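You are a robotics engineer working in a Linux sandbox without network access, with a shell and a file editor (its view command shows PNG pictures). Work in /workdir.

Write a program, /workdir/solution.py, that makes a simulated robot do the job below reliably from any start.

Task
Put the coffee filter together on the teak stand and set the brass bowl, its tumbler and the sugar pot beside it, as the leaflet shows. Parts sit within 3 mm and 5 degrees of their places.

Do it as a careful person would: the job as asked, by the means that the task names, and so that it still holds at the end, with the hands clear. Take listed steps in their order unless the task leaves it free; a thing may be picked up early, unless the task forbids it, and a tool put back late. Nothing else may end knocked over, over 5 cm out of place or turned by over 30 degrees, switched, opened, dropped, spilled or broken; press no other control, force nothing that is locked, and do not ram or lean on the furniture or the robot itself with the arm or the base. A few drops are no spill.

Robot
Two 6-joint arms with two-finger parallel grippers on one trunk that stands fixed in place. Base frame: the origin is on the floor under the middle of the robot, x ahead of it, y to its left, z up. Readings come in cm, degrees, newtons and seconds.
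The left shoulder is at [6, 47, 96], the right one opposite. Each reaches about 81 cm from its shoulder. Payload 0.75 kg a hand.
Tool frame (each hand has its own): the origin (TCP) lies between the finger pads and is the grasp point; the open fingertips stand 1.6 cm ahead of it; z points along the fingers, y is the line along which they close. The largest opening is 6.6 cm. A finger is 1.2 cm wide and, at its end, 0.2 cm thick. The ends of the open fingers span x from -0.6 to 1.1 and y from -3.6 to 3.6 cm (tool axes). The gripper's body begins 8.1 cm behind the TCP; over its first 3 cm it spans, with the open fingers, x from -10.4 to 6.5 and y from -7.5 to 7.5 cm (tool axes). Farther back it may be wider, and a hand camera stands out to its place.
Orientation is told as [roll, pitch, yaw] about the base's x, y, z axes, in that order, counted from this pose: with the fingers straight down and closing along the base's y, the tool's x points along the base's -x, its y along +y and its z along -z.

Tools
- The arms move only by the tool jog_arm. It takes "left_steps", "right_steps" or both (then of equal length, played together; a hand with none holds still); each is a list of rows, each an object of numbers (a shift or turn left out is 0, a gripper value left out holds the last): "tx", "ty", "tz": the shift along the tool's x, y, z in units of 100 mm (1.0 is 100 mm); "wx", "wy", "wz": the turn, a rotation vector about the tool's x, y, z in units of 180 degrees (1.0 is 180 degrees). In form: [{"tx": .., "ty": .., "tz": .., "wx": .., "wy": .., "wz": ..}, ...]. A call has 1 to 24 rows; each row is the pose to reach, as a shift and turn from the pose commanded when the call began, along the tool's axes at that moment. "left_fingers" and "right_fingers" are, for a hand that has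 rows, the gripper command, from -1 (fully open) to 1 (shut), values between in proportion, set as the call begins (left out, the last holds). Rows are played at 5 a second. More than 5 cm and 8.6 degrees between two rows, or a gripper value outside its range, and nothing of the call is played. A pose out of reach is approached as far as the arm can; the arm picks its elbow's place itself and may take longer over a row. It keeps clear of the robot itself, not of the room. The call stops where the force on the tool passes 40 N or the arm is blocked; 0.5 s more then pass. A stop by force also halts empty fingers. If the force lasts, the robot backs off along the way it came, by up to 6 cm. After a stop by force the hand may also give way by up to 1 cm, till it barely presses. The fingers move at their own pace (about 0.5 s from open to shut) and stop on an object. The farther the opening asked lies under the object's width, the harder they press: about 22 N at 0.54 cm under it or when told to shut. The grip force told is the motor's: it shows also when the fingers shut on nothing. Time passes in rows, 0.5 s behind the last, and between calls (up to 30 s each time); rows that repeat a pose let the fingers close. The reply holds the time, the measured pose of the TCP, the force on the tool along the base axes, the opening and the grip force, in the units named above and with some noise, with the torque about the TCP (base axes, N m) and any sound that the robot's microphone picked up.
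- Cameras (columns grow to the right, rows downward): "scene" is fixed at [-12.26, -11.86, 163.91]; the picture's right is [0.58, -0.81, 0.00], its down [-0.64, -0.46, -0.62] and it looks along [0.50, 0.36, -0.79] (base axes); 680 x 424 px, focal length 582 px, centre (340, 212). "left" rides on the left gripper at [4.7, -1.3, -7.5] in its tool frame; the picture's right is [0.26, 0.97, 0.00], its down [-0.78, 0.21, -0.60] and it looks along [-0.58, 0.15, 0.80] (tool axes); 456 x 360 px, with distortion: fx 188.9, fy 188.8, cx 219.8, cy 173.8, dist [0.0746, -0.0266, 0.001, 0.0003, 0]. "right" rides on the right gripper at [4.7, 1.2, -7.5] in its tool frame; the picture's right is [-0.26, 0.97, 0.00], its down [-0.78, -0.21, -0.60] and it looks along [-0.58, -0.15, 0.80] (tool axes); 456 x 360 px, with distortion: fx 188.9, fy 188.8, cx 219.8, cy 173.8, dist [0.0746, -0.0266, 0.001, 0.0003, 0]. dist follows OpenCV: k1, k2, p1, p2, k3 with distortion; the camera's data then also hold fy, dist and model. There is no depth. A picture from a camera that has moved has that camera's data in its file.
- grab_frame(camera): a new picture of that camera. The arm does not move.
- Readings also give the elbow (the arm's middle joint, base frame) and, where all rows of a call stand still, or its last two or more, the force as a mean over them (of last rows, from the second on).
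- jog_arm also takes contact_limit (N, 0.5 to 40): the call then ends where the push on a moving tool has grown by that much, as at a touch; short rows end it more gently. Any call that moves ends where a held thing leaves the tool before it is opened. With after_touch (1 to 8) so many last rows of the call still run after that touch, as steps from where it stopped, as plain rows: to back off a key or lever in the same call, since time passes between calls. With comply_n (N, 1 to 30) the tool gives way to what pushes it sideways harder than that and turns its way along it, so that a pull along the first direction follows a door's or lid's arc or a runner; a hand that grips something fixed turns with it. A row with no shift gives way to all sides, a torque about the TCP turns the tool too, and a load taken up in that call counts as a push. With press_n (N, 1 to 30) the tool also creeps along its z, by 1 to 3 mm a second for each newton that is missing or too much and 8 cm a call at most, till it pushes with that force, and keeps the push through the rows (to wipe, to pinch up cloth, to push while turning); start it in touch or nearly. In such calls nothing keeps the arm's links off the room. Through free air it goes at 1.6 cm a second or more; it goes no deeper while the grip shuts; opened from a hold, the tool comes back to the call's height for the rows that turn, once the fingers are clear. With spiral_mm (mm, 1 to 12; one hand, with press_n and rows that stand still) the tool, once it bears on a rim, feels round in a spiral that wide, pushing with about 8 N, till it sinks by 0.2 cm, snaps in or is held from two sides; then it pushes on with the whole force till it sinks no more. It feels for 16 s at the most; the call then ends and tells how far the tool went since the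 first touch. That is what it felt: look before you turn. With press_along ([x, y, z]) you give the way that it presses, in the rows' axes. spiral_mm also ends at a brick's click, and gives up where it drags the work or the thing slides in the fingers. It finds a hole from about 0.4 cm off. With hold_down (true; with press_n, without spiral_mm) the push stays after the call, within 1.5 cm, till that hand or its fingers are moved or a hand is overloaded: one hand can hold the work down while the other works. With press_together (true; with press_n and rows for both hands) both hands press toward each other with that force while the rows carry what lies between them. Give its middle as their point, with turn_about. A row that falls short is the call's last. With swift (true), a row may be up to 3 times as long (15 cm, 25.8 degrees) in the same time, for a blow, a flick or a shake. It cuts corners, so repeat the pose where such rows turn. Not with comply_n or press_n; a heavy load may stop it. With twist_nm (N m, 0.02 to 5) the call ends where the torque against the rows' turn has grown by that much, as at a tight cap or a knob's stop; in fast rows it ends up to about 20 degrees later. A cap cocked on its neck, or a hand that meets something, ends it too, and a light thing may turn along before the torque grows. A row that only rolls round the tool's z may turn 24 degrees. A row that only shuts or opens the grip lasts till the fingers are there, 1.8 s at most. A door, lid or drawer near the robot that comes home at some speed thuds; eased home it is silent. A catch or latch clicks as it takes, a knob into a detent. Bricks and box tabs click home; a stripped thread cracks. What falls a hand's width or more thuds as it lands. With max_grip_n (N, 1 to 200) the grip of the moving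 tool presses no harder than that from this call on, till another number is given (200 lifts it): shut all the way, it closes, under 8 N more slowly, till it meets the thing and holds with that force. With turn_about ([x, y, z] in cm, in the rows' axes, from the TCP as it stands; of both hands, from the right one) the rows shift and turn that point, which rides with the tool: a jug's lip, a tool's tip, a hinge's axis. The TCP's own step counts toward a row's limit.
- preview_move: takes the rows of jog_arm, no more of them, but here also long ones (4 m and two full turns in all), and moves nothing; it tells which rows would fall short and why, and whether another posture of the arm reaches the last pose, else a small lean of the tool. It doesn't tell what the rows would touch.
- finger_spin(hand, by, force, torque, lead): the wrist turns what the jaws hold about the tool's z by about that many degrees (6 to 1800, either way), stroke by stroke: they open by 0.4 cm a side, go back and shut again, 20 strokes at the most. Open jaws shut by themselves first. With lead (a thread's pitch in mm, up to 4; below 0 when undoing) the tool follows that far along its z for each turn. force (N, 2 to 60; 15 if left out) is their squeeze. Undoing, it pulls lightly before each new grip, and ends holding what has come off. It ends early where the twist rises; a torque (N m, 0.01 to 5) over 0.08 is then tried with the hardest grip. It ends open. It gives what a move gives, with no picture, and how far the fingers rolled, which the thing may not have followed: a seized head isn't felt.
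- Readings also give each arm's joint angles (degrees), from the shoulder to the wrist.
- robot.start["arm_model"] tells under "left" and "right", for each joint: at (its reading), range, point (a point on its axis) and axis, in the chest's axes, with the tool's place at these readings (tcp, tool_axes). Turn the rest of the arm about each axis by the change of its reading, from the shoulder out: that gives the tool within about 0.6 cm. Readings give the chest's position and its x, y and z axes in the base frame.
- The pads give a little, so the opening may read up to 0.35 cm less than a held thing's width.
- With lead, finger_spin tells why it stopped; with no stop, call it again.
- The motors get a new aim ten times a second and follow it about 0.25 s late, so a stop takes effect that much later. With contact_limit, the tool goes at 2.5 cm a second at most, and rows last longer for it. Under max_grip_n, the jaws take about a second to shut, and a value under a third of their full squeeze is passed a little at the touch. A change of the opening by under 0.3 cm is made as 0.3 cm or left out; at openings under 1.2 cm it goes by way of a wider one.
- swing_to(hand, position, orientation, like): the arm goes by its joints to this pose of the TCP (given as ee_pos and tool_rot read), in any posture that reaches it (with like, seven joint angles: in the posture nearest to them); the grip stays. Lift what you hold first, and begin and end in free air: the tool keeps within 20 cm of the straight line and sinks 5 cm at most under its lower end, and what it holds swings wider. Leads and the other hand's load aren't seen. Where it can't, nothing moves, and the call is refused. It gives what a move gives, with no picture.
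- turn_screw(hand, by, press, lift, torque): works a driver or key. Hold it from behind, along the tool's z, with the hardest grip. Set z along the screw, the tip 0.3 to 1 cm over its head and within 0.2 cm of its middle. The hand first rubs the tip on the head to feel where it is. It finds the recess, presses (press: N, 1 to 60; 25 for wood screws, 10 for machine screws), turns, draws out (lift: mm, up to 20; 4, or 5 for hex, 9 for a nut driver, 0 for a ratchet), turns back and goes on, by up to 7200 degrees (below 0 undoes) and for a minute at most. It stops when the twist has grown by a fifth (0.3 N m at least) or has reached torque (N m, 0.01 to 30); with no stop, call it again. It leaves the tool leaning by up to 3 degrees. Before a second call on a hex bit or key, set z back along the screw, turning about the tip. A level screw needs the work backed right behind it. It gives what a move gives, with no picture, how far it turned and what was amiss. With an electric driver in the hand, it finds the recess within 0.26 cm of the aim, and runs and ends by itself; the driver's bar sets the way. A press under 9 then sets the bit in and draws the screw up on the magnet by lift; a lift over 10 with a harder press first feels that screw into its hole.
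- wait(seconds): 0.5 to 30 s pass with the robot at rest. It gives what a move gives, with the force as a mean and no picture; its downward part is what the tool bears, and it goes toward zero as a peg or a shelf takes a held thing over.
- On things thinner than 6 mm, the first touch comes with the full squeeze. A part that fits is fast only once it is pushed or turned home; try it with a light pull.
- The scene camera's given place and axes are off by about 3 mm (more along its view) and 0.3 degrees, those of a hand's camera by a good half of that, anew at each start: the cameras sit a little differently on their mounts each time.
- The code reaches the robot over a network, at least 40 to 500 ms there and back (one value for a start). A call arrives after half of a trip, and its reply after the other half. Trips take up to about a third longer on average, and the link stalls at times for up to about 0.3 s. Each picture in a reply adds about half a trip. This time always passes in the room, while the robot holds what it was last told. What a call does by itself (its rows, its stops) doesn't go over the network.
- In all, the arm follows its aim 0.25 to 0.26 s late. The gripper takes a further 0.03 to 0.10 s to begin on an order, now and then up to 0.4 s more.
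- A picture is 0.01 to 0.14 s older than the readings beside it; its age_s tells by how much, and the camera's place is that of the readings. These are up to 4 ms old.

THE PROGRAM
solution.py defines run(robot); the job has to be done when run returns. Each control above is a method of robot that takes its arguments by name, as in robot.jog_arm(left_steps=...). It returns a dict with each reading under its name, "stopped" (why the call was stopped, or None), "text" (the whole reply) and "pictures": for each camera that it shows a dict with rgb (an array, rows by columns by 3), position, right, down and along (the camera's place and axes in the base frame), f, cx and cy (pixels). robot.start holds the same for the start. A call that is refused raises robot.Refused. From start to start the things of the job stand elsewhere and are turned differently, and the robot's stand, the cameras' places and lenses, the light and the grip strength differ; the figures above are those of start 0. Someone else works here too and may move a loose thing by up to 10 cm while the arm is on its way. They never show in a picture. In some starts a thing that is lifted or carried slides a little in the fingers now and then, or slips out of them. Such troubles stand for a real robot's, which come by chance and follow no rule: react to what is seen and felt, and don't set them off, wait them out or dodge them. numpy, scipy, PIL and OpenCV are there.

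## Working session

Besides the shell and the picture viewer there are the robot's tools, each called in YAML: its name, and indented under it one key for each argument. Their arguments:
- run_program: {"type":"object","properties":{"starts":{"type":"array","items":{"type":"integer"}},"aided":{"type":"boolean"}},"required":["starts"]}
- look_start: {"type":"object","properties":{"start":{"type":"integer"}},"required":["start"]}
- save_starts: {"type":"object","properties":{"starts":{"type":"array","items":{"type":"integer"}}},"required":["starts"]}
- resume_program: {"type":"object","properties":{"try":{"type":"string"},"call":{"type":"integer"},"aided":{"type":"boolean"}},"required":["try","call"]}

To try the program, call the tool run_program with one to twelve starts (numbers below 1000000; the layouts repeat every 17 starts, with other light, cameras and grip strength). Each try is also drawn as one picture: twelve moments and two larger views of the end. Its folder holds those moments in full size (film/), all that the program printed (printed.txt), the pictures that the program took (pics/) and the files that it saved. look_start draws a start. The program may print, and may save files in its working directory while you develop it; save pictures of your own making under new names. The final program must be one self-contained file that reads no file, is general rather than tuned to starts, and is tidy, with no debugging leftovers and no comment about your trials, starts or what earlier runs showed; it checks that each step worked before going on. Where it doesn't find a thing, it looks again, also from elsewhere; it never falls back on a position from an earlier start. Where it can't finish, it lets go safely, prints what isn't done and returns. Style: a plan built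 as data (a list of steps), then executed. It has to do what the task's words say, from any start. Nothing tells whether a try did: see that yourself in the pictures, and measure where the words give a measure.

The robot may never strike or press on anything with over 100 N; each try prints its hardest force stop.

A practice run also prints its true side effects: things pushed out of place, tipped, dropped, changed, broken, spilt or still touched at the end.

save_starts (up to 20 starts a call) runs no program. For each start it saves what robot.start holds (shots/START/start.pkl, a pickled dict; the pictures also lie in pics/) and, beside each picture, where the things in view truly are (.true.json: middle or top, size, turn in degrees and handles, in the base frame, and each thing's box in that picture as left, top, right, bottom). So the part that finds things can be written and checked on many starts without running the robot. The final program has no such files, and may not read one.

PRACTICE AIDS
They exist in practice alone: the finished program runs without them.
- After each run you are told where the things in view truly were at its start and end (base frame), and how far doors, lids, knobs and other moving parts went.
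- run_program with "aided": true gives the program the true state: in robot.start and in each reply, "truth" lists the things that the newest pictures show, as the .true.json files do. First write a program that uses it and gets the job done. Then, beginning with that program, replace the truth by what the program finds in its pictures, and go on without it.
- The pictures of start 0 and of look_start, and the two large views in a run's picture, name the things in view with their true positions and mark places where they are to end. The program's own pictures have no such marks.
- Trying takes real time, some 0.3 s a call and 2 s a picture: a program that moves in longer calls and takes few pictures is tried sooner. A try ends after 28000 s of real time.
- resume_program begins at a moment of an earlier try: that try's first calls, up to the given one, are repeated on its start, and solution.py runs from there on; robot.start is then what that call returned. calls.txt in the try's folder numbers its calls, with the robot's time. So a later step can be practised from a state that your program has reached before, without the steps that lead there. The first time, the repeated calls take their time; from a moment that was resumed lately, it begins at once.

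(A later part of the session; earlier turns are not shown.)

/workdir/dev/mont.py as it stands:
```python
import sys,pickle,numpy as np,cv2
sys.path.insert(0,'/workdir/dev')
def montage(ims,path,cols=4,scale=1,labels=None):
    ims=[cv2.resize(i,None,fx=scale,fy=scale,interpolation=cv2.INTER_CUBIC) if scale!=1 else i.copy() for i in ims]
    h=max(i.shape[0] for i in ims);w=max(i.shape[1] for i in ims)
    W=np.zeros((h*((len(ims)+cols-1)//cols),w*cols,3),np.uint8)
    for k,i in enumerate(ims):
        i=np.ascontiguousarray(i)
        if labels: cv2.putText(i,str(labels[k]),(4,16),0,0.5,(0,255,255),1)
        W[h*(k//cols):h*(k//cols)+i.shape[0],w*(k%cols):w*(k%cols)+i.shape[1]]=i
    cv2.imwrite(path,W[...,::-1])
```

run_program:
  starts: [269,270,272,273,274,275,276,277,278,279,280,281]

```text
start 269: the program ran to its end; ended at 442 s after 292 calls; force stops 0; side effects: none; picture: runs/043_start269/film.png
truly, at the start (base frame, cm): empty lower pot middle [44.8, 21.1, 79.0], turned -97.0 degrees; upper coffee pot middle [34.5, 21.0, 79.6], turned -93.0 degrees; coffee plunger middle [32.5, 13.8, 78.0], turned -93.0 degrees; filter lid middle [34.3, 4.4, 77.3], turned 103.0 degrees; brass bowl middle [44.7, -18.2, 78.0], turned 89.0 degrees; brass tumbler middle [31.2, -5.5, 79.7], turned -25.0 degrees; sugar pot middle [32.3, -15.5, 78.1], turned 165.0 degrees; cucumber round middle [35.8, -29.3, 77.5], turned 52.0 degrees; tomato ketchup bottle flip lid middle [57.5, 5.0, 96.0], turned to -0.0 degrees (shut 0.0, open 150.0); tomato round middle [43.2, -33.0, 77.6], turned 134.0 degrees; cucumber round middle [35.8, -36.8, 77.5], turned 115.0 degrees; teak coffee stand middle [45.5, 2.3, 76.9], turned -90.0 degrees; small steel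 dip bowl middle [56.2, -15.0, 77.8], turned 90.0 degrees; tomato ketchup bottle middle [57.5, 5.0, 85.8], turned 82.0 degrees; pale wooden board middle [39.5, -40.5, 76.6], turned -90.0 degrees; tomato round middle [43.2, -40.5, 77.6], turned 6.0 degrees
truly, at the end (base frame, cm): empty lower pot middle [45.4, 11.8, 80.0], turned -139.0 degrees; upper coffee pot middle [45.4, 11.8, 85.6], turned -136.0 degrees; filter lid middle [45.4, 11.8, 89.6], turned 101.0 degrees; brass bowl middle [45.4, 2.2, 79.0], turned 132.0 degrees; brass tumbler middle [45.5, 2.1, 81.1], turned -53.0 degrees; sugar pot middle [45.5, -7.4, 79.1], turned -168.0 degrees; leaflet middle [39.4, 48.5, 89.3], turned -90.0 degrees; cucumber round middle [35.8, -44.2, 77.5], turned -11.0 degrees; cucumber round middle [35.8, -36.8, 77.5], turned 115.0 degrees; cucumber round middle [35.8, -51.8, 77.5], turned 139.0 degrees; pale wooden board middle [39.5, -40.5, 76.6], turned -90.0 degrees; cucumber round middle [35.8, -29.3, 77.5], turned 52.0 degrees; tomato round middle [43.2, -40.5, 77.6], turned 6.0 degrees; tomato round middle [43.2, -48.0, 77.6], turned -83.0 degrees; tomato round middle [43.2, -33.0, 77.6], turned 134.0 degrees
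truly, parts that move: tomato ketchup bottle flip lid turns from 0 (shut) to 150 (open) degrees: -0 at the start, -0 to -0 on the way, -0 at the end; dial turns from 0 (shut) to 355 (open) degrees: 0 at the start, 0 to 0 on the way, 0 at the end; lunch box lid turns from 0 (shut) to 105 (open) degrees: -0 at the start, -0 to -0 on the way, -0 at the end
All parts are in their places.

start 270: the program ran to its end; ended at 466 s after 292 calls; force stops 0; side effects: none; picture: runs/043_start270/film.png
truly, at the start (base frame, cm): empty lower pot middle [44.7, 22.5, 79.0], turned -87.0 degrees; upper coffee pot middle [31.2, 21.9, 79.6], turned -138.0 degrees; coffee plunger middle [29.6, 12.6, 78.0], turned 160.0 degrees; filter lid middle [32.7, 1.7, 77.3], turned -99.0 degrees; brass bowl middle [43.6, -18.1, 78.0], turned -88.0 degrees; brass tumbler middle [32.5, -7.8, 79.7], turned -109.0 degrees; sugar pot middle [32.7, -17.0, 78.1], turned -89.0 degrees; tomato ketchup bottle flip lid middle [57.5, 5.0, 96.0], turned to -0.0 degrees (shut 0.0, open 150.0); teak coffee stand middle [45.5, 2.3, 76.9], turned -90.0 degrees; tomato ketchup bottle middle [57.5, 5.0, 85.8], turned 82.0 degrees; dial middle [56.0, 18.0, 80.8], turned to 0.0 degrees (shut 0.0, open 355.0); cucumber round middle [35.8, -29.2, 77.5], turned 52.0 degrees; kitchen timer middle [56.0, 18.0, 77.7], turned 90.0 degrees; tomato round middle [43.2, -33.0, 77.6], turned 134.0 degrees; cucumber round middle [35.8, -36.7, 77.5], turned 115.0 degrees; small steel dip bowl middle [56.2, -15.0, 77.8], turned 90.0 degrees
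truly, at the end (base frame, cm): empty lower pot middle [45.4, 11.9, 80.0], turned -139.0 degrees; upper coffee pot middle [45.4, 12.0, 85.6], turned -178.0 degrees; filter lid middle [45.4, 11.9, 89.6], turned -111.0 degrees; brass bowl middle [45.5, 2.3, 79.0], turned -53.0 degrees; brass tumbler middle [45.5, 2.1, 81.1], turned -135.0 degrees; sugar pot middle [45.4, -7.3, 79.1], turned -64.0 degrees; leaflet middle [39.4, 48.5, 89.3], turned -90.0 degrees; cucumber round middle [35.8, -44.2, 77.5], turned -11.0 degrees; cucumber round middle [35.8, -36.7, 77.5], turned 115.0 degrees; cucumber round middle [35.8, -51.8, 77.5], turned 139.0 degrees; pale wooden board middle [39.5, -40.5, 76.6], turned -90.0 degrees; cucumber round middle [35.8, -29.2, 77.5], turned 52.0 degrees; tomato round middle [43.2, -40.5, 77.6], turned 6.0 degrees; tomato round middle [43.2, -48.0, 77.6], turned -83.0 degrees; tomato round middle [43.2, -33.0, 77.6], turned 134.0 degrees
truly, parts that move: tomato ketchup bottle flip lid turns from 0 (shut) to 150 (open) degrees: -0 at the start, -0 to -0 on the way, -0 at the end; dial turns from 0 (shut) to 355 (open) degrees: 0 at the start, 0 to 0 on the way, 0 at the end; lunch box lid turns from 0 (shut) to 105 (open) degrees: -0 at the start, -0 to -0 on the way, -0 at the end
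All parts are in their places.

start 272: the program ran to its end; ended at 416 s after 270 calls; force stops 0; side effects: none; picture: runs/043_start272/film.png
truly, at the start (base frame, cm): empty lower pot middle [49.4, 37.9, 79.0], turned -92.0 degrees; upper coffee pot middle [37.1, 35.2, 79.6], turned -159.0 degrees; coffee plunger middle [38.7, 25.5, 78.0], turned -96.0 degrees; filter lid middle [39.0, 18.1, 77.3], turned -90.0 degrees; brass bowl middle [50.3, -3.5, 78.0], turned -90.0 degrees; brass tumbler middle [36.7, 10.2, 79.7], turned -91.0 degrees; sugar pot middle [36.8, -0.6, 78.1], turned 114.0 degrees; cucumber round middle [40.8, -14.2, 77.5], turned 52.0 degrees; cucumber round middle [40.8, -21.7, 77.5], turned 115.0 degrees; tomato round middle [48.2, -18.0, 77.6], turned 134.0 degrees; tomato ketchup bottle flip lid middle [62.5, 20.0, 96.0], turned to -0.0 degrees (shut 0.0, open 150.0); teak coffee stand middle [50.5, 17.3, 76.9], turned -90.0 degrees; small steel dip bowl middle [61.2, 0.0, 77.8], turned 90.0 degrees; pale wooden board middle [44.5, -25.5, 76.6], turned -90.0 degrees; tomato round middle [48.2, -25.5, 77.6], turned 6.0 degrees; cucumber round middle [40.8, -29.2, 77.5], turned -11.0 degrees
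truly, at the end (base frame, cm): empty lower pot middle [50.4, 26.9, 80.0], turned -127.0 degrees; upper coffee pot middle [50.5, 26.9, 85.6], turned 137.0 degrees; filter lid middle [50.5, 26.9, 89.6], turned -44.0 degrees; brass bowl middle [50.4, 17.3, 79.0], turned -1.0 degrees; brass tumbler middle [50.5, 17.3, 81.1], turned -127.0 degrees; sugar pot middle [50.3, 7.8, 79.1], turned 132.0 degrees; cucumber round middle [40.8, -36.8, 77.5], turned 139.0 degrees; leaflet middle [44.3, 63.5, 89.3], turned -90.0 degrees; cucumber round middle [40.8, -29.2, 77.5], turned -11.0 degrees; tomato round middle [48.2, -32.9, 77.6], turned -83.0 degrees; cucumber round middle [40.8, -21.7, 77.5], turned 115.0 degrees; pale wooden board middle [44.5, -25.5, 76.6], turned -90.0 degrees; tomato round middle [48.2, -25.5, 77.6], turned 6.0 degrees
truly, parts that move: tomato ketchup bottle flip lid turns from 0 (shut) to 150 (open) degrees: -0 at the start, -0 to -0 on the way, -0 at the end; dial turns from 0 (shut) to 355 (open) degrees: 0 at the start, 0 to 0 on the way, 0 at the end; lunch box lid turns from 0 (shut) to 105 (open) degrees: -0 at the start, -0 to -0 on the way, -0 at the end
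All parts are in their places.

start 273: the program ran to its end; ended at 408 s after 281 calls; force stops 0; side effects: none; picture: runs/043_start273/film.png
truly, at the start (base frame, cm): empty lower pot middle [50.0, 36.9, 79.0], turned -80.0 degrees; upper coffee pot middle [37.0, 36.0, 79.6], turned 112.0 degrees; coffee plunger middle [36.0, 27.0, 78.0], turned -99.0 degrees; filter lid middle [38.1, 16.8, 77.3], turned -103.0 degrees; brass bowl middle [50.3, -4.1, 78.0], turned 93.0 degrees; brass tumbler middle [35.9, 7.8, 79.7], turned -91.0 degrees; sugar pot middle [37.2, -0.6, 78.1], turned 15.0 degrees; cucumber round middle [40.8, -14.3, 77.5], turned 52.0 degrees; cucumber round middle [40.8, -21.8, 77.5], turned 115.0 degrees; tomato round middle [48.2, -18.0, 77.6], turned 134.0 degrees; pale wooden board middle [44.5, -25.5, 76.6], turned -90.0 degrees; tomato round middle [48.2, -25.5, 77.6], turned 6.0 degrees; cucumber round middle [40.8, -29.2, 77.5], turned -11.0 degrees; small steel dip bowl middle [61.2, 0.0, 77.8], turned 90.0 degrees; teak coffee stand middle [50.5, 17.3, 76.9], turned -90.0 degrees; dial middle [61.0, 33.0, 80.8], turned to 0.0 degrees (shut 0.0, open 355.0)
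truly, at the end (base frame, cm): empty lower pot middle [50.6, 27.0, 80.0], turned -115.0 degrees; upper coffee pot middle [50.6, 26.9, 85.6], turned 71.0 degrees; filter lid middle [50.5, 26.9, 89.6], turned -108.0 degrees; brass bowl middle [50.4, 17.3, 79.0], turned -180.0 degrees; brass tumbler middle [50.5, 17.3, 81.1], turned -127.0 degrees; sugar pot middle [50.4, 7.7, 79.1], turned 20.0 degrees; cucumber round middle [40.8, -36.8, 77.5], turned 139.0 degrees; leaflet middle [44.4, 63.5, 89.3], turned -90.0 degrees; tomato round middle [48.2, -33.0, 77.6], turned -83.0 degrees; cucumber round middle [40.8, -21.8, 77.5], turned 115.0 degrees; pale wooden board middle [44.5, -25.5, 76.6], turned -90.0 degrees; tomato round middle [48.2, -25.5, 77.6], turned 6.0 degrees
truly, parts that move: dial turns from 0 (shut) to 355 (open) degrees: 0 at the start, 0 to 0 on the way, 0 at the end; tomato ketchup bottle flip lid turns from 0 (shut) to 150 (open) degrees: -0 at the start, -0 to -0 on the way, -0 at the end; lunch box lid turns from 0 (shut) to 105 (open) degrees: -0 at the start, -0 to -0 on the way, -0 at the end
All parts are in their places.

start 274: the program ran to its end; ended at 468 s after 299 calls; force stops 0; side effects: none; picture: runs/043_start274/film.png
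truly, at the start (base frame, cm): empty lower pot middle [47.0, 36.4, 79.0], turned -94.0 degrees; upper coffee pot middle [39.0, 35.8, 79.6], turned -90.0 degrees; coffee plunger middle [37.7, 27.5, 78.0], turned -72.0 degrees; filter lid middle [32.6, 17.5, 77.3], turned -122.0 degrees; brass bowl middle [48.9, -4.1, 78.0], turned -80.0 degrees; brass tumbler middle [36.9, 6.8, 79.7], turned -6.0 degrees; sugar pot middle [37.1, -1.8, 78.1], turned -24.0 degrees; cucumber round middle [40.8, -14.2, 77.5], turned 52.0 degrees; cucumber round middle [40.8, -21.7, 77.5], turned 115.0 degrees; tomato ketchup bottle flip lid middle [62.5, 20.0, 96.0], turned to -0.0 degrees (shut 0.0, open 150.0); tomato round middle [48.2, -18.0, 77.6], turned 134.0 degrees; teak coffee stand middle [50.5, 17.3, 76.9], turned -90.0 degrees; pale wooden board middle [44.5, -25.5, 76.6], turned -90.0 degrees; cucumber round middle [40.8, -29.2, 77.5], turned -11.0 degrees; tomato round middle [48.2, -25.5, 77.6], turned 6.0 degrees; dial middle [61.0, 33.0, 80.8], turned to 0.0 degrees (shut 0.0, open 355.0)
truly, at the end (base frame, cm): empty lower pot middle [50.5, 26.9, 80.0], turned 131.0 degrees; upper coffee pot middle [50.5, 26.9, 85.6], turned -133.0 degrees; filter lid middle [50.5, 26.9, 89.6], turned -136.0 degrees; brass bowl middle [50.4, 17.3, 79.0], turned 9.0 degrees; brass tumbler middle [50.3, 17.3, 81.1], turned -44.0 degrees; sugar pot middle [50.4, 7.8, 79.1], turned -5.0 degrees; cucumber round middle [40.8, -36.8, 77.5], turned 139.0 degrees; cucumber round middle [40.8, -29.2, 77.5], turned -11.0 degrees; leaflet middle [44.3, 63.5, 89.3], turned -90.0 degrees; tomato round middle [48.2, -32.9, 77.6], turned -83.0 degrees; cucumber round middle [40.8, -21.7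, 77.5], turned 115.0 degrees; pale wooden board middle [44.5, -25.5, 76.6], turned -90.0 degrees; tomato round middle [48.2, -25.5, 77.6], turned 6.0 degrees
truly, parts that move: tomato ketchup bottle flip lid turns from 0 (shut) to 150 (open) degrees: -0 at the start, -0 to -0 on the way, -0 at the end; dial turns from 0 (shut) to 355 (open) degrees: 0 at the start, 0 to 0 on the way, 0 at the end; lunch box lid turns from 0 (shut) to 105 (open) degrees: -0 at the start, -0 to -0 on the way, -0 at the end
All parts are in their places.

start 275: the program ran to its end; ended at 426 s after 284 calls; force stops 0; side effects: none; picture: runs/043_start275/film.png
truly, at the start (base frame, cm): empty lower pot middle [50.2, 36.7, 79.0], turned -81.0 degrees; upper coffee pot middle [39.0, 35.8, 79.6], turned -90.0 degrees; coffee plunger middle [36.8, 25.9, 78.0], turned -170.0 degrees; filter lid middle [39.0, 18.1, 77.3], turned -90.0 degrees; brass bowl middle [50.0, -2.7, 78.0], turned -90.0 degrees; brass tumbler middle [37.0, 9.7, 79.7], turned -80.0 degrees; sugar pot middle [39.4, 0.4, 78.1], turned 96.0 degrees; cucumber round middle [40.8, -14.3, 77.5], turned 52.0 degrees; cucumber round middle [40.8, -21.8, 77.5], turned 115.0 degrees; tomato round middle [48.2, -18.0, 77.6], turned 134.0 degrees; tomato ketchup bottle flip lid middle [62.5, 20.0, 96.0], turned to -0.0 degrees (shut 0.0, open 150.0); pale wooden board middle [44.5, -25.5, 76.6], turned -90.0 degrees; tomato round middle [48.2, -25.5, 77.6], turned 6.0 degrees; teak coffee stand middle [50.5, 17.3, 76.9], turned -90.0 degrees; cucumber round middle [40.8, -29.2, 77.5], turned -11.0 degrees; small steel dip bowl middle [61.2, 0.0, 77.8], turned 90.0 degrees
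truly, at the end (base frame, cm): empty lower pot middle [50.6, 26.8, 80.0], turned -115.0 degrees; upper coffee pot middle [50.6, 26.9, 85.6], turned -134.0 degrees; filter lid middle [50.5, 26.9, 89.6], turned -94.0 degrees; brass bowl middle [50.5, 17.2, 79.0], turned -11.0 degrees; brass tumbler middle [50.6, 17.2, 81.1], turned -102.0 degrees; sugar pot middle [50.4, 7.6, 79.1], turned 105.0 degrees; cucumber round middle [40.8, -36.8, 77.5], turned 139.0 degrees; leaflet middle [44.4, 63.5, 89.3], turned -90.0 degrees; tomato round middle [48.2, -33.0, 77.6], turned -83.0 degrees; cucumber round middle [40.8, -21.8, 77.5], turned 115.0 degrees; pale wooden board middle [44.5, -25.5, 76.6], turned -90.0 degrees; tomato round middle [48.2, -25.5, 77.6], turned 6.0 degrees
truly, parts that move: tomato ketchup bottle flip lid turns from 0 (shut) to 150 (open) degrees: -0 at the start, -0 to -0 on the way, -0 at the end; dial turns from 0 (shut) to 355 (open) degrees: 0 at the start, 0 to 0 on the way, 0 at the end; lunch box lid turns from 0 (shut) to 105 (open) degrees: -0 at the start, -0 to -0 on the way, -0 at the end
All parts are in their places.

start 276: the program ran to its end; ended at 401 s after 283 calls; force stops 0; side effects: none; picture: runs/043_start276/film.png
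truly, at the start (base frame, cm): empty lower pot middle [45.0, 21.9, 79.0], turned -83.0 degrees; upper coffee pot middle [30.2, 22.6, 79.6], turned -13.0 degrees; coffee plunger middle [29.7, 12.5, 78.0], turned 10.0 degrees; filter lid middle [33.2, 1.2, 77.3], turned -85.0 degrees; brass bowl middle [45.0, -17.7, 78.0], turned -90.0 degrees; brass tumbler middle [33.6, -8.1, 79.7], turned -96.0 degrees; sugar pot middle [32.6, -18.4, 78.1], turned -46.0 degrees; tomato ketchup bottle flip lid middle [57.5, 5.0, 96.0], turned to -0.0 degrees (shut 0.0, open 150.0); teak coffee stand middle [45.5, 2.3, 76.9], turned -90.0 degrees; dial middle [56.0, 18.0, 80.8], turned to 0.0 degrees (shut 0.0, open 355.0); tomato ketchup bottle middle [57.5, 5.0, 85.8], turned 82.0 degrees; kitchen timer middle [56.0, 18.0, 77.7], turned 90.0 degrees; cucumber round middle [35.8, -29.3, 77.5], turned 52.0 degrees; leaflet middle [39.6, 48.7, 89.3], turned -89.0 degrees; tomato round middle [43.2, -33.0, 77.6], turned 134.0 degrees; cucumber round middle [35.8, -36.8, 77.5], turned 115.0 degrees
truly, at the end (base frame, cm): empty lower pot middle [45.5, 11.8, 80.0], turned -125.0 degrees; upper coffee pot middle [45.4, 11.8, 85.6], turned -60.0 degrees; filter lid middle [45.5, 11.8, 89.6], turned -96.0 degrees; brass bowl middle [45.4, 2.3, 79.0], turned -47.0 degrees; brass tumbler middle [45.4, 2.2, 81.1], turned -125.0 degrees; sugar pot middle [45.4, -7.2, 79.1], turned -1.0 degrees; leaflet middle [39.6, 48.7, 89.3], turned -89.0 degrees; cucumber round middle [35.8, -44.2, 77.5], turned -11.0 degrees; cucumber round middle [35.8, -36.8, 77.5], turned 115.0 degrees; cucumber round middle [35.8, -51.8, 77.5], turned 139.0 degrees; cucumber round middle [35.8, -29.3, 77.5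], turned 52.0 degrees; pale wooden board middle [39.5, -40.5, 76.6], turned -90.0 degrees; tomato round middle [43.2, -40.5, 77.6], turned 6.0 degrees; tomato round middle [43.2, -48.0, 77.6], turned -83.0 degrees; tomato round middle [43.2, -33.0, 77.6], turned 134.0 degrees
truly, parts that move: tomato ketchup bottle flip lid turns from 0 (shut) to 150 (open) degrees: -0 at the start, -0 to -0 on the way, -0 at the end; dial turns from 0 (shut) to 355 (open) degrees: 0 at the start, 0 to 0 on the way, 0 at the end; lunch box lid turns from 0 (shut) to 105 (open) degrees: -0 at the start, -0 to -0 on the way, -0 at the end
All parts are in their places.

start 277: the program ran to its end; ended at 566 s after 363 calls; force stops 0; side effects: none; picture: runs/043_start277/film.png
truly, at the start (base frame, cm): empty lower pot middle [48.9, 36.2, 79.0], turned -89.0 degrees; upper coffee pot middle [38.3, 35.9, 79.6], turned 3.0 degrees; coffee plunger middle [36.5, 26.5, 78.0], turned 169.0 degrees; filter lid middle [36.4, 18.7, 77.3], turned -93.0 degrees; brass bowl middle [50.0, -2.7, 78.0], turned -90.0 degrees; brass tumbler middle [36.7, 7.1, 79.7], turned -77.0 degrees; sugar pot middle [37.4, -2.6, 78.1], turned -17.0 degrees; cucumber round middle [40.8, -14.3, 77.5], turned 52.0 degrees; tomato round middle [48.2, -18.0, 77.6], turned 134.0 degrees; cucumber round middle [40.8, -21.8, 77.5], turned 115.0 degrees; teak coffee stand middle [50.5, 17.3, 76.9], turned -90.0 degrees; small steel dip bowl middle [61.2, 0.0, 77.8], turned 90.0 degrees; tomato ketchup bottle flip lid middle [62.5, 20.0, 96.0], turned to -0.0 degrees (shut 0.0, open 150.0); pale wooden board middle [44.5, -25.5, 76.6], turned -90.0 degrees; tomato round middle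 [48.2, -25.5, 77.6], turned 6.0 degrees; cucumber round middle [40.8, -29.2, 77.5], turned -11.0 degrees
truly, at the end (base frame, cm): empty lower pot middle [50.6, 27.0, 80.0], turned -124.0 degrees; upper coffee pot middle [50.5, 27.0, 85.6], turned -29.0 degrees; filter lid middle [50.6, 26.9, 89.6], turned -108.0 degrees; brass bowl middle [50.5, 17.2, 79.0], turned -12.0 degrees; brass tumbler middle [50.5, 17.3, 81.1], turned -113.0 degrees; sugar pot middle [50.4, 7.7, 79.1], turned 102.0 degrees; cucumber round middle [40.8, -36.8, 77.5], turned 139.0 degrees; leaflet middle [44.4, 63.5, 89.3], turned -90.0 degrees; tomato round middle [48.2, -33.0, 77.6], turned -83.0 degrees; cucumber round middle [40.8, -21.8, 77.5], turned 115.0 degrees; pale wooden board middle [44.5, -25.5, 76.6], turned -90.0 degrees; tomato round middle [48.2, -25.5, 77.6], turned 6.0 degrees
truly, parts that move: tomato ketchup bottle flip lid turns from 0 (shut) to 150 (open) degrees: -0 at the start, -0 to -0 on the way, -0 at the end; dial turns from 0 (shut) to 355 (open) degrees: 0 at the start, 0 to 0 on the way, 0 at the end; lunch box lid turns from 0 (shut) to 105 (open) degrees: -0 at the start, -0 to -0 on the way, -0 at the end
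Setback: the left arm was stopped: stopped in row 2 (left hand): the held thing left the tool; the commanded pose is now the measured one
Setback: the sugar pot is not seen in the hand
All parts are in their places.

start 278: the program ran to its end; ended at 415 s after 286 calls; force stops 0; side effects: none; picture: runs/043_start278/film.png
truly, at the start (base frame, cm): empty lower pot middle [44.5, 20.8, 79.0], turned -90.0 degrees; upper coffee pot middle [34.1, 20.3, 79.6], turned -86.0 degrees; coffee plunger middle [32.4, 11.0, 78.0], turned -99.0 degrees; filter lid middle [31.8, 1.2, 77.3], turned -98.0 degrees; brass bowl middle [45.2, -18.3, 78.0], turned -90.0 degrees; brass tumbler middle [31.7, -8.8, 79.7], turned -87.0 degrees; sugar pot middle [31.2, -20.6, 78.1], turned -76.0 degrees; tomato ketchup bottle flip lid middle [57.5, 5.0, 96.0], turned to -0.0 degrees (shut 0.0, open 150.0); teak coffee stand middle [45.5, 2.3, 76.9], turned -90.0 degrees; cucumber round middle [35.8, -29.3, 77.5], turned 52.0 degrees; dial middle [56.0, 18.0, 80.8], turned to 0.0 degrees (shut 0.0, open 355.0); tomato ketchup bottle middle [57.5, 5.0, 85.8], turned 82.0 degrees; kitchen timer middle [56.0, 18.0, 77.7], turned 90.0 degrees; tomato round middle [43.2, -33.0, 77.6], turned 134.0 degrees; cucumber round middle [35.8, -36.8, 77.5], turned 115.0 degrees; leaflet middle [39.4, 48.5, 89.3], turned -90.0 degrees
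truly, at the end (base frame, cm): empty lower pot middle [45.4, 11.8, 80.0], turned -132.0 degrees; upper coffee pot middle [45.4, 11.8, 85.6], turned -98.0 degrees; filter lid middle [45.5, 11.8, 89.6], turned -80.0 degrees; brass bowl middle [45.4, 2.2, 79.0], turned -56.0 degrees; brass tumbler middle [45.4, 2.1, 81.1], turned -119.0 degrees; sugar pot middle [45.4, -7.3, 79.1], turned -44.0 degrees; leaflet middle [39.4, 48.5, 89.3], turned -90.0 degrees; cucumber round middle [35.8, -44.2, 77.5], turned -11.0 degrees; cucumber round middle [35.8, -36.8, 77.5], turned 115.0 degrees; cucumber round middle [35.8, -51.8, 77.5], turned 139.0 degrees; pale wooden board middle [39.5, -40.5, 76.6], turned -90.0 degrees; cucumber round middle [35.8, -29.3, 77.5], turned 52.0 degrees; tomato round middle [43.2, -40.5, 77.6], turned 6.0 degrees; tomato round middle [43.2, -48.0, 77.6], turned -83.0 degrees; tomato round middle [43.2, -33.0, 77.6], turned 134.0 degrees
truly, parts that move: tomato ketchup bottle flip lid turns from 0 (shut) to 150 (open) degrees: -0 at the start, -0 to -0 on the way, -0 at the end; dial turns from 0 (shut) to 355 (open) degrees: 0 at the start, 0 to 0 on the way, 0 at the end; lunch box lid turns from 0 (shut) to 105 (open) degrees: -0 at the start, -0 to -0 on the way, -0 at the end
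All parts are in their places.

start 279: the program ran to its end; ended at 409 s after 290 calls; force stops 0; side effects: none; picture: runs/043_start279/film.png
truly, at the start (base frame, cm): empty lower pot middle [43.3, 22.5, 79.0], turned -170.0 degrees; upper coffee pot middle [34.0, 20.8, 79.6], turned -90.0 degrees; coffee plunger middle [33.0, 13.3, 78.0], turned -4.0 degrees; filter lid middle [33.6, 3.7, 77.3], turned -83.0 degrees; brass bowl middle [45.7, -18.2, 78.0], turned -93.0 degrees; brass tumbler middle [34.5, -7.3, 79.7], turned -82.0 degrees; sugar pot middle [32.7, -15.9, 78.1], turned 88.0 degrees; cucumber round middle [35.8, -29.3, 77.5], turned 52.0 degrees; dial middle [56.0, 18.0, 80.8], turned to 0.0 degrees (shut 0.0, open 355.0); tomato ketchup bottle middle [57.5, 5.0, 85.8], turned 82.0 degrees; kitchen timer middle [56.0, 18.0, 77.7], turned 90.0 degrees; tomato round middle [43.2, -33.0, 77.6], turned 134.0 degrees; cucumber round middle [35.8, -36.8, 77.5], turned 115.0 degrees; teak coffee stand middle [45.5, 2.3, 76.9], turned -90.0 degrees; leaflet middle [39.4, 48.5, 89.3], turned -90.0 degrees; small steel dip bowl middle [56.2, -15.0, 77.8], turned 90.0 degrees
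truly, at the end (base frame, cm): empty lower pot middle [45.4, 11.9, 80.0], turned 147.0 degrees; upper coffee pot middle [45.4, 11.9, 85.6], turned -132.0 degrees; filter lid middle [45.4, 11.9, 89.6], turned -94.0 degrees; brass bowl middle [45.4, 2.2, 79.0], turned -50.0 degrees; brass tumbler middle [45.4, 2.1, 81.1], turned -113.0 degrees; sugar pot middle [45.5, -7.5, 79.1], turned 113.0 degrees; leaflet middle [39.4, 48.5, 89.3], turned -90.0 degrees; cucumber round middle [35.8, -44.2, 77.5], turned -11.0 degrees; cucumber round middle [35.8, -36.8, 77.5], turned 115.0 degrees; cucumber round middle [35.8, -51.8, 77.5], turned 139.0 degrees; cucumber round middle [35.8, -29.3, 77.5], turned 52.0 degrees; pale wooden board middle [39.5, -40.5, 76.6], turned -90.0 degrees; tomato round middle [43.2, -40.5, 77.6], turned 6.0 degrees; tomato round middle [43.2, -48.0, 77.6], turned -83.0 degrees; tomato round middle [43.2, -33.0, 77.6], turned 134.0 degrees
truly, parts that move: dial turns from 0 (shut) to 355 (open) degrees: 0 at the start, 0 to 0 on the way, 0 at the end; tomato ketchup bottle flip lid turns from 0 (shut) to 150 (open) degrees: -0 at the start, -0 to -0 on the way, -0 at the end; lunch box lid turns from 0 (shut) to 105 (open) degrees: -0 at the start, -0 to -0 on the way, -0 at the end
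All parts are in their places.

start 280: the program ran to its end; ended at 499 s after 321 calls; force stops 0; side effects: none; picture: runs/043_start280/film.png
truly, at the start (base frame, cm): empty lower pot middle [47.1, 31.8, 79.0], turned -93.0 degrees; upper coffee pot middle [34.0, 30.8, 79.6], turned -90.0 degrees; coffee plunger middle [30.5, 22.8, 78.0], turned -33.0 degrees; filter lid middle [33.4, 11.4, 77.3], turned -71.0 degrees; brass bowl middle [45.0, -7.7, 78.0], turned -90.0 degrees; brass tumbler middle [33.8, 0.8, 79.7], turned -84.0 degrees; sugar pot middle [34.7, -7.8, 78.1], turned -156.0 degrees; tomato ketchup bottle flip lid middle [57.5, 15.0, 96.0], turned to -0.0 degrees (shut 0.0, open 150.0); cucumber round middle [35.8, -19.2, 77.5], turned 52.0 degrees; tomato ketchup bottle middle [57.5, 15.0, 85.8], turned 82.0 degrees; dial middle [56.0, 28.0, 80.8], turned to 0.0 degrees (shut 0.0, open 355.0); teak coffee stand middle [45.5, 12.3, 76.9], turned -90.0 degrees; kitchen timer middle [56.0, 28.0, 77.7], turned 90.0 degrees; tomato round middle [43.2, -23.0, 77.6], turned 134.0 degrees; cucumber round middle [35.8, -26.7, 77.5], turned 115.0 degrees; small steel dip bowl middle [56.2, -5.0, 77.8], turned 90.0 degrees
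truly, at the end (base frame, cm): empty lower pot middle [45.5, 21.9, 80.0], turned -137.0 degrees; upper coffee pot middle [45.4, 21.9, 85.6], turned -133.0 degrees; filter lid middle [45.4, 21.9, 89.6], turned -87.0 degrees; brass bowl middle [45.4, 12.3, 79.0], turned 11.0 degrees; brass tumbler middle [45.5, 12.2, 81.1], turned -93.0 degrees; sugar pot middle [45.4, 2.6, 79.1], turned -115.0 degrees; leaflet middle [39.3, 58.5, 89.3], turned -90.0 degrees; cucumber round middle [35.8, -41.8, 77.5], turned 139.0 degrees; cucumber round middle [35.8, -34.2, 77.5], turned -11.0 degrees; cucumber round middle [35.8, -26.7, 77.5], turned 115.0 degrees; tomato round middle [43.2, -38.0, 77.6], turned -83.0 degrees; pale wooden board middle [39.5, -30.5, 76.6], turned -90.0 degrees; tomato round middle [43.2, -30.5, 77.6], turned 6.0 degrees; cucumber round middle [35.8, -19.2, 77.5], turned 52.0 degrees; tomato round middle [43.2, -23.0, 77.6], turned 134.0 degrees
truly, parts that move: tomato ketchup bottle flip lid turns from 0 (shut) to 150 (open) degrees: -0 at the start, -0 to -0 on the way, -0 at the end; dial turns from 0 (shut) to 355 (open) degrees: 0 at the start, 0 to 0 on the way, 0 at the end; lunch box lid turns from 0 (shut) to 105 (open) degrees: -0 at the start, -0 to -0 on the way, -0 at the end
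Setback: the brass tumbler does not sit right
All parts are in their places.

start 281: the program ran to its end; ended at 416 s after 280 calls; force stops 0; side effects: none; picture: runs/043_start281/film.png
truly, at the start (base frame, cm): empty lower pot middle [44.5, 30.8, 79.0], turned -90.0 degrees; upper coffee pot middle [30.5, 31.7, 79.6], turned 30.0 degrees; coffee plunger middle [33.1, 21.7, 78.0], turned -99.0 degrees; filter lid middle [31.9, 11.7, 77.3], turned -95.0 degrees; brass bowl middle [45.4, -9.3, 78.0], turned 90.0 degrees; brass tumbler middle [32.6, 1.3, 79.7], turned -83.0 degrees; sugar pot middle [32.2, -11.5, 78.1], turned -175.0 degrees; cucumber round middle [35.8, -19.3, 77.5], turned 52.0 degrees; tomato ketchup bottle flip lid middle [57.5, 15.0, 96.0], turned to -0.0 degrees (shut 0.0, open 150.0); tomato round middle [43.2, -23.0, 77.6], turned 134.0 degrees; cucumber round middle [35.8, -26.8, 77.5], turned 115.0 degrees; small steel dip bowl middle [56.2, -5.0, 77.8], turned 90.0 degrees; dial middle [56.0, 28.0, 80.8], turned to 0.0 degrees (shut 0.0, open 355.0); pale wooden board middle [39.5, -30.5, 76.6], turned -90.0 degrees; tomato round middle [43.2, -30.5, 77.6], turned 6.0 degrees; tomato ketchup bottle middle [57.5, 15.0, 85.8], turned 82.0 degrees
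truly, at the end (base frame, cm): empty lower pot middle [45.6, 21.9, 80.0], turned -133.0 degrees; upper coffee pot middle [45.6, 21.9, 85.6], turned -14.0 degrees; filter lid middle [45.6, 21.9, 89.6], turned -78.0 degrees; brass bowl middle [45.5, 12.2, 79.0], turned -179.0 degrees; brass tumbler middle [45.6, 12.2, 81.1], turned -103.0 degrees; sugar pot middle [45.4, 2.6, 79.1], turned -144.0 degrees; leaflet middle [39.4, 58.5, 89.3], turned -90.0 degrees; cucumber round middle [35.8, -41.8, 77.5], turned 139.0 degrees; cucumber round middle [35.8, -34.2, 77.5], turned -11.0 degrees; tomato round middle [43.2, -38.0, 77.6], turned -83.0 degrees; cucumber round middle [35.8, -26.8, 77.5], turned 115.0 degrees; pale wooden board middle [39.5, -30.5, 76.6], turned -90.0 degrees; tomato round middle [43.2, -30.5, 77.6], turned 6.0 degrees; cucumber round middle [35.8, -19.3, 77.5], turned 52.0 degrees; tomato round middle [43.2, -23.0, 77.6], turned 134.0 degrees; tomato ketchup bottle flip lid middle [57.5, 15.0, 96.0], turned to -0.0 degrees (shut 0.0, open 150.0)
truly, parts that move: tomato ketchup bottle flip lid turns from 0 (shut) to 150 (open) degrees: -0 at the start, -0 to -0 on the way, -0 at the end; dial turns from 0 (shut) to 355 (open) degrees: 0 at the start, 0 to 0 on the way, 0 at the end; lunch box lid turns from 0 (shut) to 105 (open) degrees: -0 at the start, -0 to -0 on the way, -0 at the end
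All parts are in their places.
```

```bash
cd /workdir && cat dev/pl.py && python dev/pl.py '043_*'; cat dev/pm.py; for s in 277 280; do echo == $s; cat runs/043_start$s/printed.txt; done
```

```text
"""python pl.py 'GLOB': for each pure run, the last close pictures over the filter stack before the lid goes on"""
import sys,glob,json,re
from lib import *
S={**dict.fromkeys((0,1,2,3,5,10,12,13),(50.5,17.25)),**dict.fromkeys((4,6,7,14,15),(45.5,2.25)),8:(45.5,12.25),9:(45.5,12.25),11:(55.5,2.25),16:(55.5,2.25)}
ims=[];labels=[]
for d in sorted(glob.glob('/workdir/runs/'+sys.argv[1])):
    s=np.array(S[int(d.split('start')[1])%17]); top=np.r_[s+[0,9.6],89.2]
    rows=[]
    for f in sorted(glob.glob(d+'/pics/*_[lr]*.json'),key=lambda f:int(f.split('/')[-1].split('_')[0])):
        j=json.load(open(f)); rows.append((f,j,np.linalg.norm(np.array(j['position'])-top)))
    # visits to the stack: runs of pictures taken within 15 cm of its top
    visits=[];cur=[]
    for r in rows:
        if r[2]<15.5: cur.append(r)
        elif cur: visits.append(cur); cur=[]
    print(d[-8:],[(v[0][0].split('/')[-1][:3],v[-1][0].split('/')[-1][:3],round(v[-1][1]['position'][2]-76,1)) for v in visits])
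start269 [('026', '062', 14.9), ('081', '100', 21.3), ('126', '143', 21.6), ('169', '189', 23.5), ('222', '228', 9.9), ('256', '284', 18.4)]
start270 [('028', '066', 13.8), ('089', '108', 20.9), ('133', '148', 21.5), ('174', '184', 23.4), ('217', '221', 10.5), ('255', '283', 17.7)]
start272 [('026', '061', 12.9), ('083', '098', 21.5), ('121', '135', 21.3), ('163', '175', 23.1), ('245', '256', 18.5)]
start273 [('025', '058', 13.6), ('077', '106', 21.1), ('131', '156', 21.6), ('178', '191', 23.5), ('260', '272', 18.9)]
start274 [('027', '068', 14.5), ('087', '108', 21.3), ('133', '158', 21.5), ('184', '198', 23.6), ('271', '293', 18.8)]
start275 [('027', '065', 14.3), ('084', '121', 21.4), ('146', '160', 21.5), ('184', '195', 23.8), ('269', '276', 17.9)]
start276 [('024', '056', 14.5), ('080', '108', 19.8), ('133', '146', 22.5), ('171', '184', 23.6), ('215', '222', 9.7), ('251', '267', 17.8)]
start277 [('025', '059', 14.1), ('079', '112', 22.4), ('137', '150', 21.5), ('175', '186', 23.4), ('257', '273', 18.2)]
start278 [('026', '058', 14.7), ('079', '096', 21.7), ('123', '139', 22.1), ('167', '180', 23.8), ('214', '217', 11.0), ('255', '271', 18.0)]
start279 [('025', '075', 13.5), ('095', '114', 21.2), ('137', '150', 21.6), ('172', '189', 23.4), ('260', '276', 18.4)]
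start280 [('026', '062', 13.9), ('081', '099', 21.3), ('125', '154', 21.2), ('178', '194', 24.1), ('262', '284', 17.6), ('289', '314', 18.1)]
start281 [('025', '058', 14.9), ('082', '101', 21.0), ('125', '143', 21.6), ('168', '179', 23.3), ('246', '260', 18.0)]
"""python pm.py run_start/pic[:box] ... : raw pictures by file number -> pics/crop.png"""
import sys,glob
from mont import *
ims=[];labels=[]
for a in sys.argv[1:]:
    r,n=a.split('/'); n,_,b=n.partition(':')
    f=[f for f in glob.glob(f'/workdir/runs/{r}/pics/*.png') if int(f.split('/')[-1].split('_')[0])==int(n)][0]
    im=cv2.imread(f)[...,::-1]
    if b:
        x0,y0,x1,y1=map(int,b.split(',')); im=im[y0:y1,x0:x1]
    s=min(380/im.shape[1],300/im.shape[0])
    ims.append(cv2.resize(((im/255.)**.55*255).astype('uint8'),None,fx=s,fy=s,interpolation=cv2.INTER_CUBIC)); labels.append(r[-3:]+'/'+n)
montage(ims,'/workdir/pics/crop.png',cols=4,labels=labels)
== 277
Setback: the left arm was stopped: stopped in row 2 (left hand): the held thing left the tool; the commanded pose is now the measured one
Setback: the sugar pot is not seen in the hand
All parts are in their places.
== 280
Setback: the brass tumbler does not sit right
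All parts are in their places.
```

View /workdir/runs/043_start277/film.png

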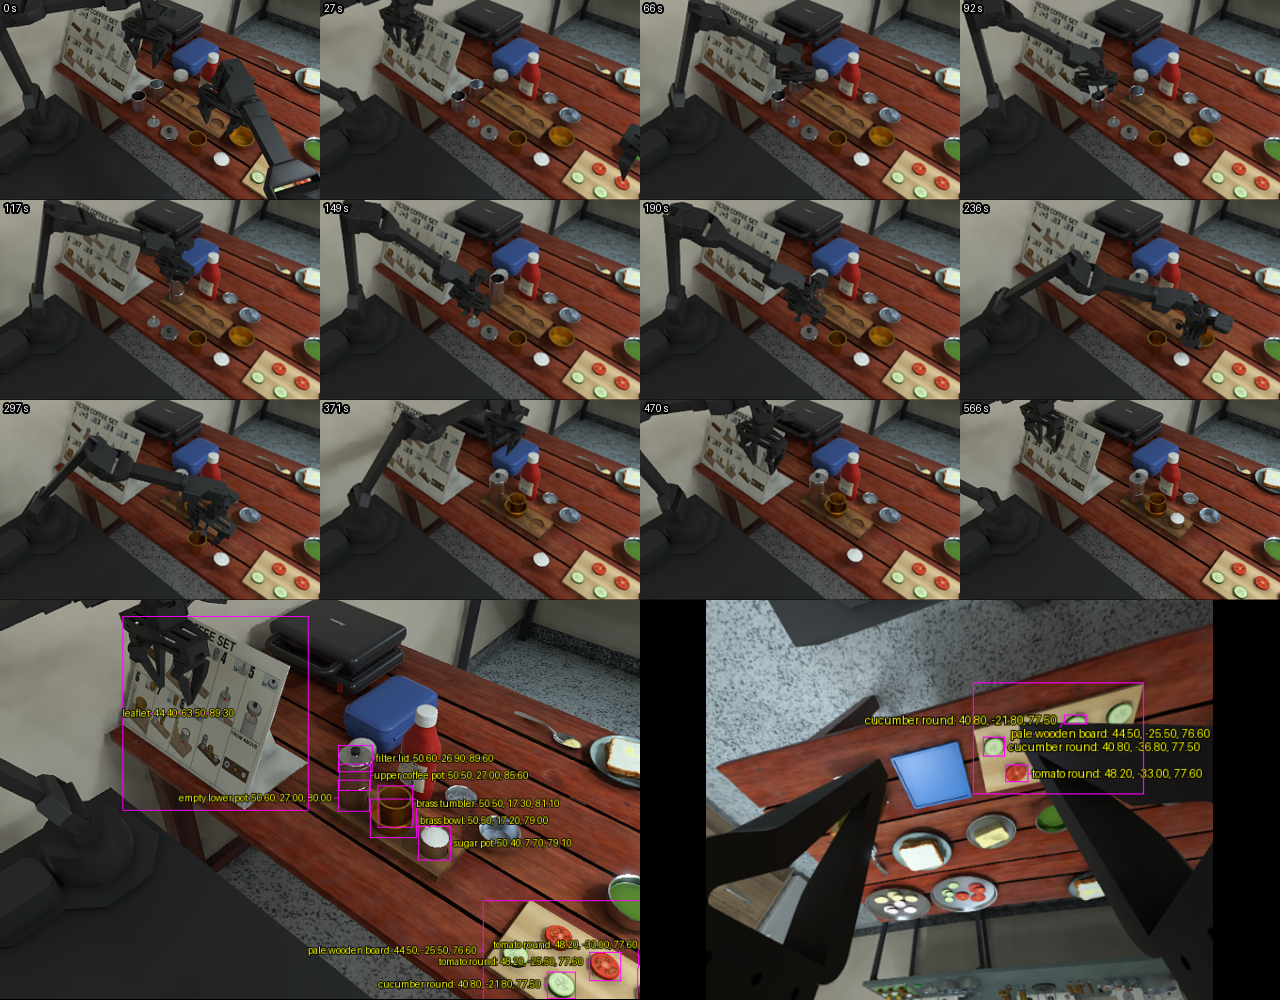

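```bash
cd /workdir && B=110,70,380,290; python dev/pm.py 043_start269/143:$B 043_start270/148:$B 043_start272/135:$B 043_start273/156:$B 043_start274/158:$B 043_start275/160:$B 043_start276/146:$B 043_start277/150:$B 043_start278/139:$B 043_start279/150:$B 043_start280/154:$B 043_start281/143:$B; sed -n '280,363p' runs/043_start277/calls.txt | cut -c1-170
```

```text
280 424.9 s jog_arm
281 426.9 s jog_arm
282 427.9 s jog_arm
283 429.6 s jog_arm
284 431.9 s jog_arm
285 432.0 s grab_frame
286 432.3 s grab_frame
287 434.6 s jog_arm
288 434.7 s grab_frame
289 439.2 s jog_arm
290 439.2 s grab_frame
291 443.7 s jog_arm
292 443.7 s grab_frame
293 446.6 s jog_arm
294 448.2 s jog_arm
295 450.2 s jog_arm
296 455.7 s jog_arm
297 456.7 s jog_arm
298 456.8 s grab_frame
299 460.9 s jog_arm
300 460.9 s grab_frame
301 464.0 s jog_arm
302 464.1 s grab_frame
303 470.0 s jog_arm
304 470.8 s jog_arm
305 473.2 s jog_arm
306 475.6 s jog_arm
307 480.4 s jog_arm
308 480.5 s grab_frame
309 485.7 s jog_arm
310 485.8 s grab_frame
311 491.5 s jog_arm
312 493.9 s jog_arm
313 496.3 s jog_arm
314 499.7 s jog_arm
315 499.7 s grab_frame
316 503.0 s jog_arm
317 503.1 s grab_frame
318 511.7 s jog_arm
319 511.7 s grab_frame
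320 513.9 s jog_arm
321 513.9 s grab_frame
322 515.6 s jog_arm
323 516.6 s jog_arm
324 518.6 s jog_arm
325 519.6 s jog_arm
326 521.2 s jog_arm
327 523.0 s jog_arm
328 523.0 s grab_frame
329 524.4 s jog_arm
330 524.5 s grab_frame
331 526.5 s jog_arm
332 526.6 s grab_frame
333 528.0 s jog_arm
334 528.0 s grab_frame
335 529.4 s jog_arm
336 529.5 s grab_frame
337 530.8 s jog_arm
338 530.9 s grab_frame
339 532.2 s jog_arm
340 532.3 s grab_frame
341 532.6 s grab_frame
342 533.9 s jog_arm
343 534.0 s grab_frame
344 535.3 s jog_arm
345 536.3 s jog_arm
346 537.3 s jog_arm
347 538.3 s jog_arm
348 539.3 s jog_arm
349 540.3 s jog_arm
350 542.2 s jog_arm
351 542.3 s grab_frame
352 544.3 s jog_arm
353 546.3 s jog_arm
354 546.4 s grab_frame
355 550.5 s jog_arm
356 550.6 s grab_frame
357 553.6 s jog_arm
358 553.7 s grab_frame
359 556.5 s jog_arm
360 556.6 s grab_frame
361 562.4 s jog_arm
362 563.4 s jog_arm
363 565.8 s jog_arm
```

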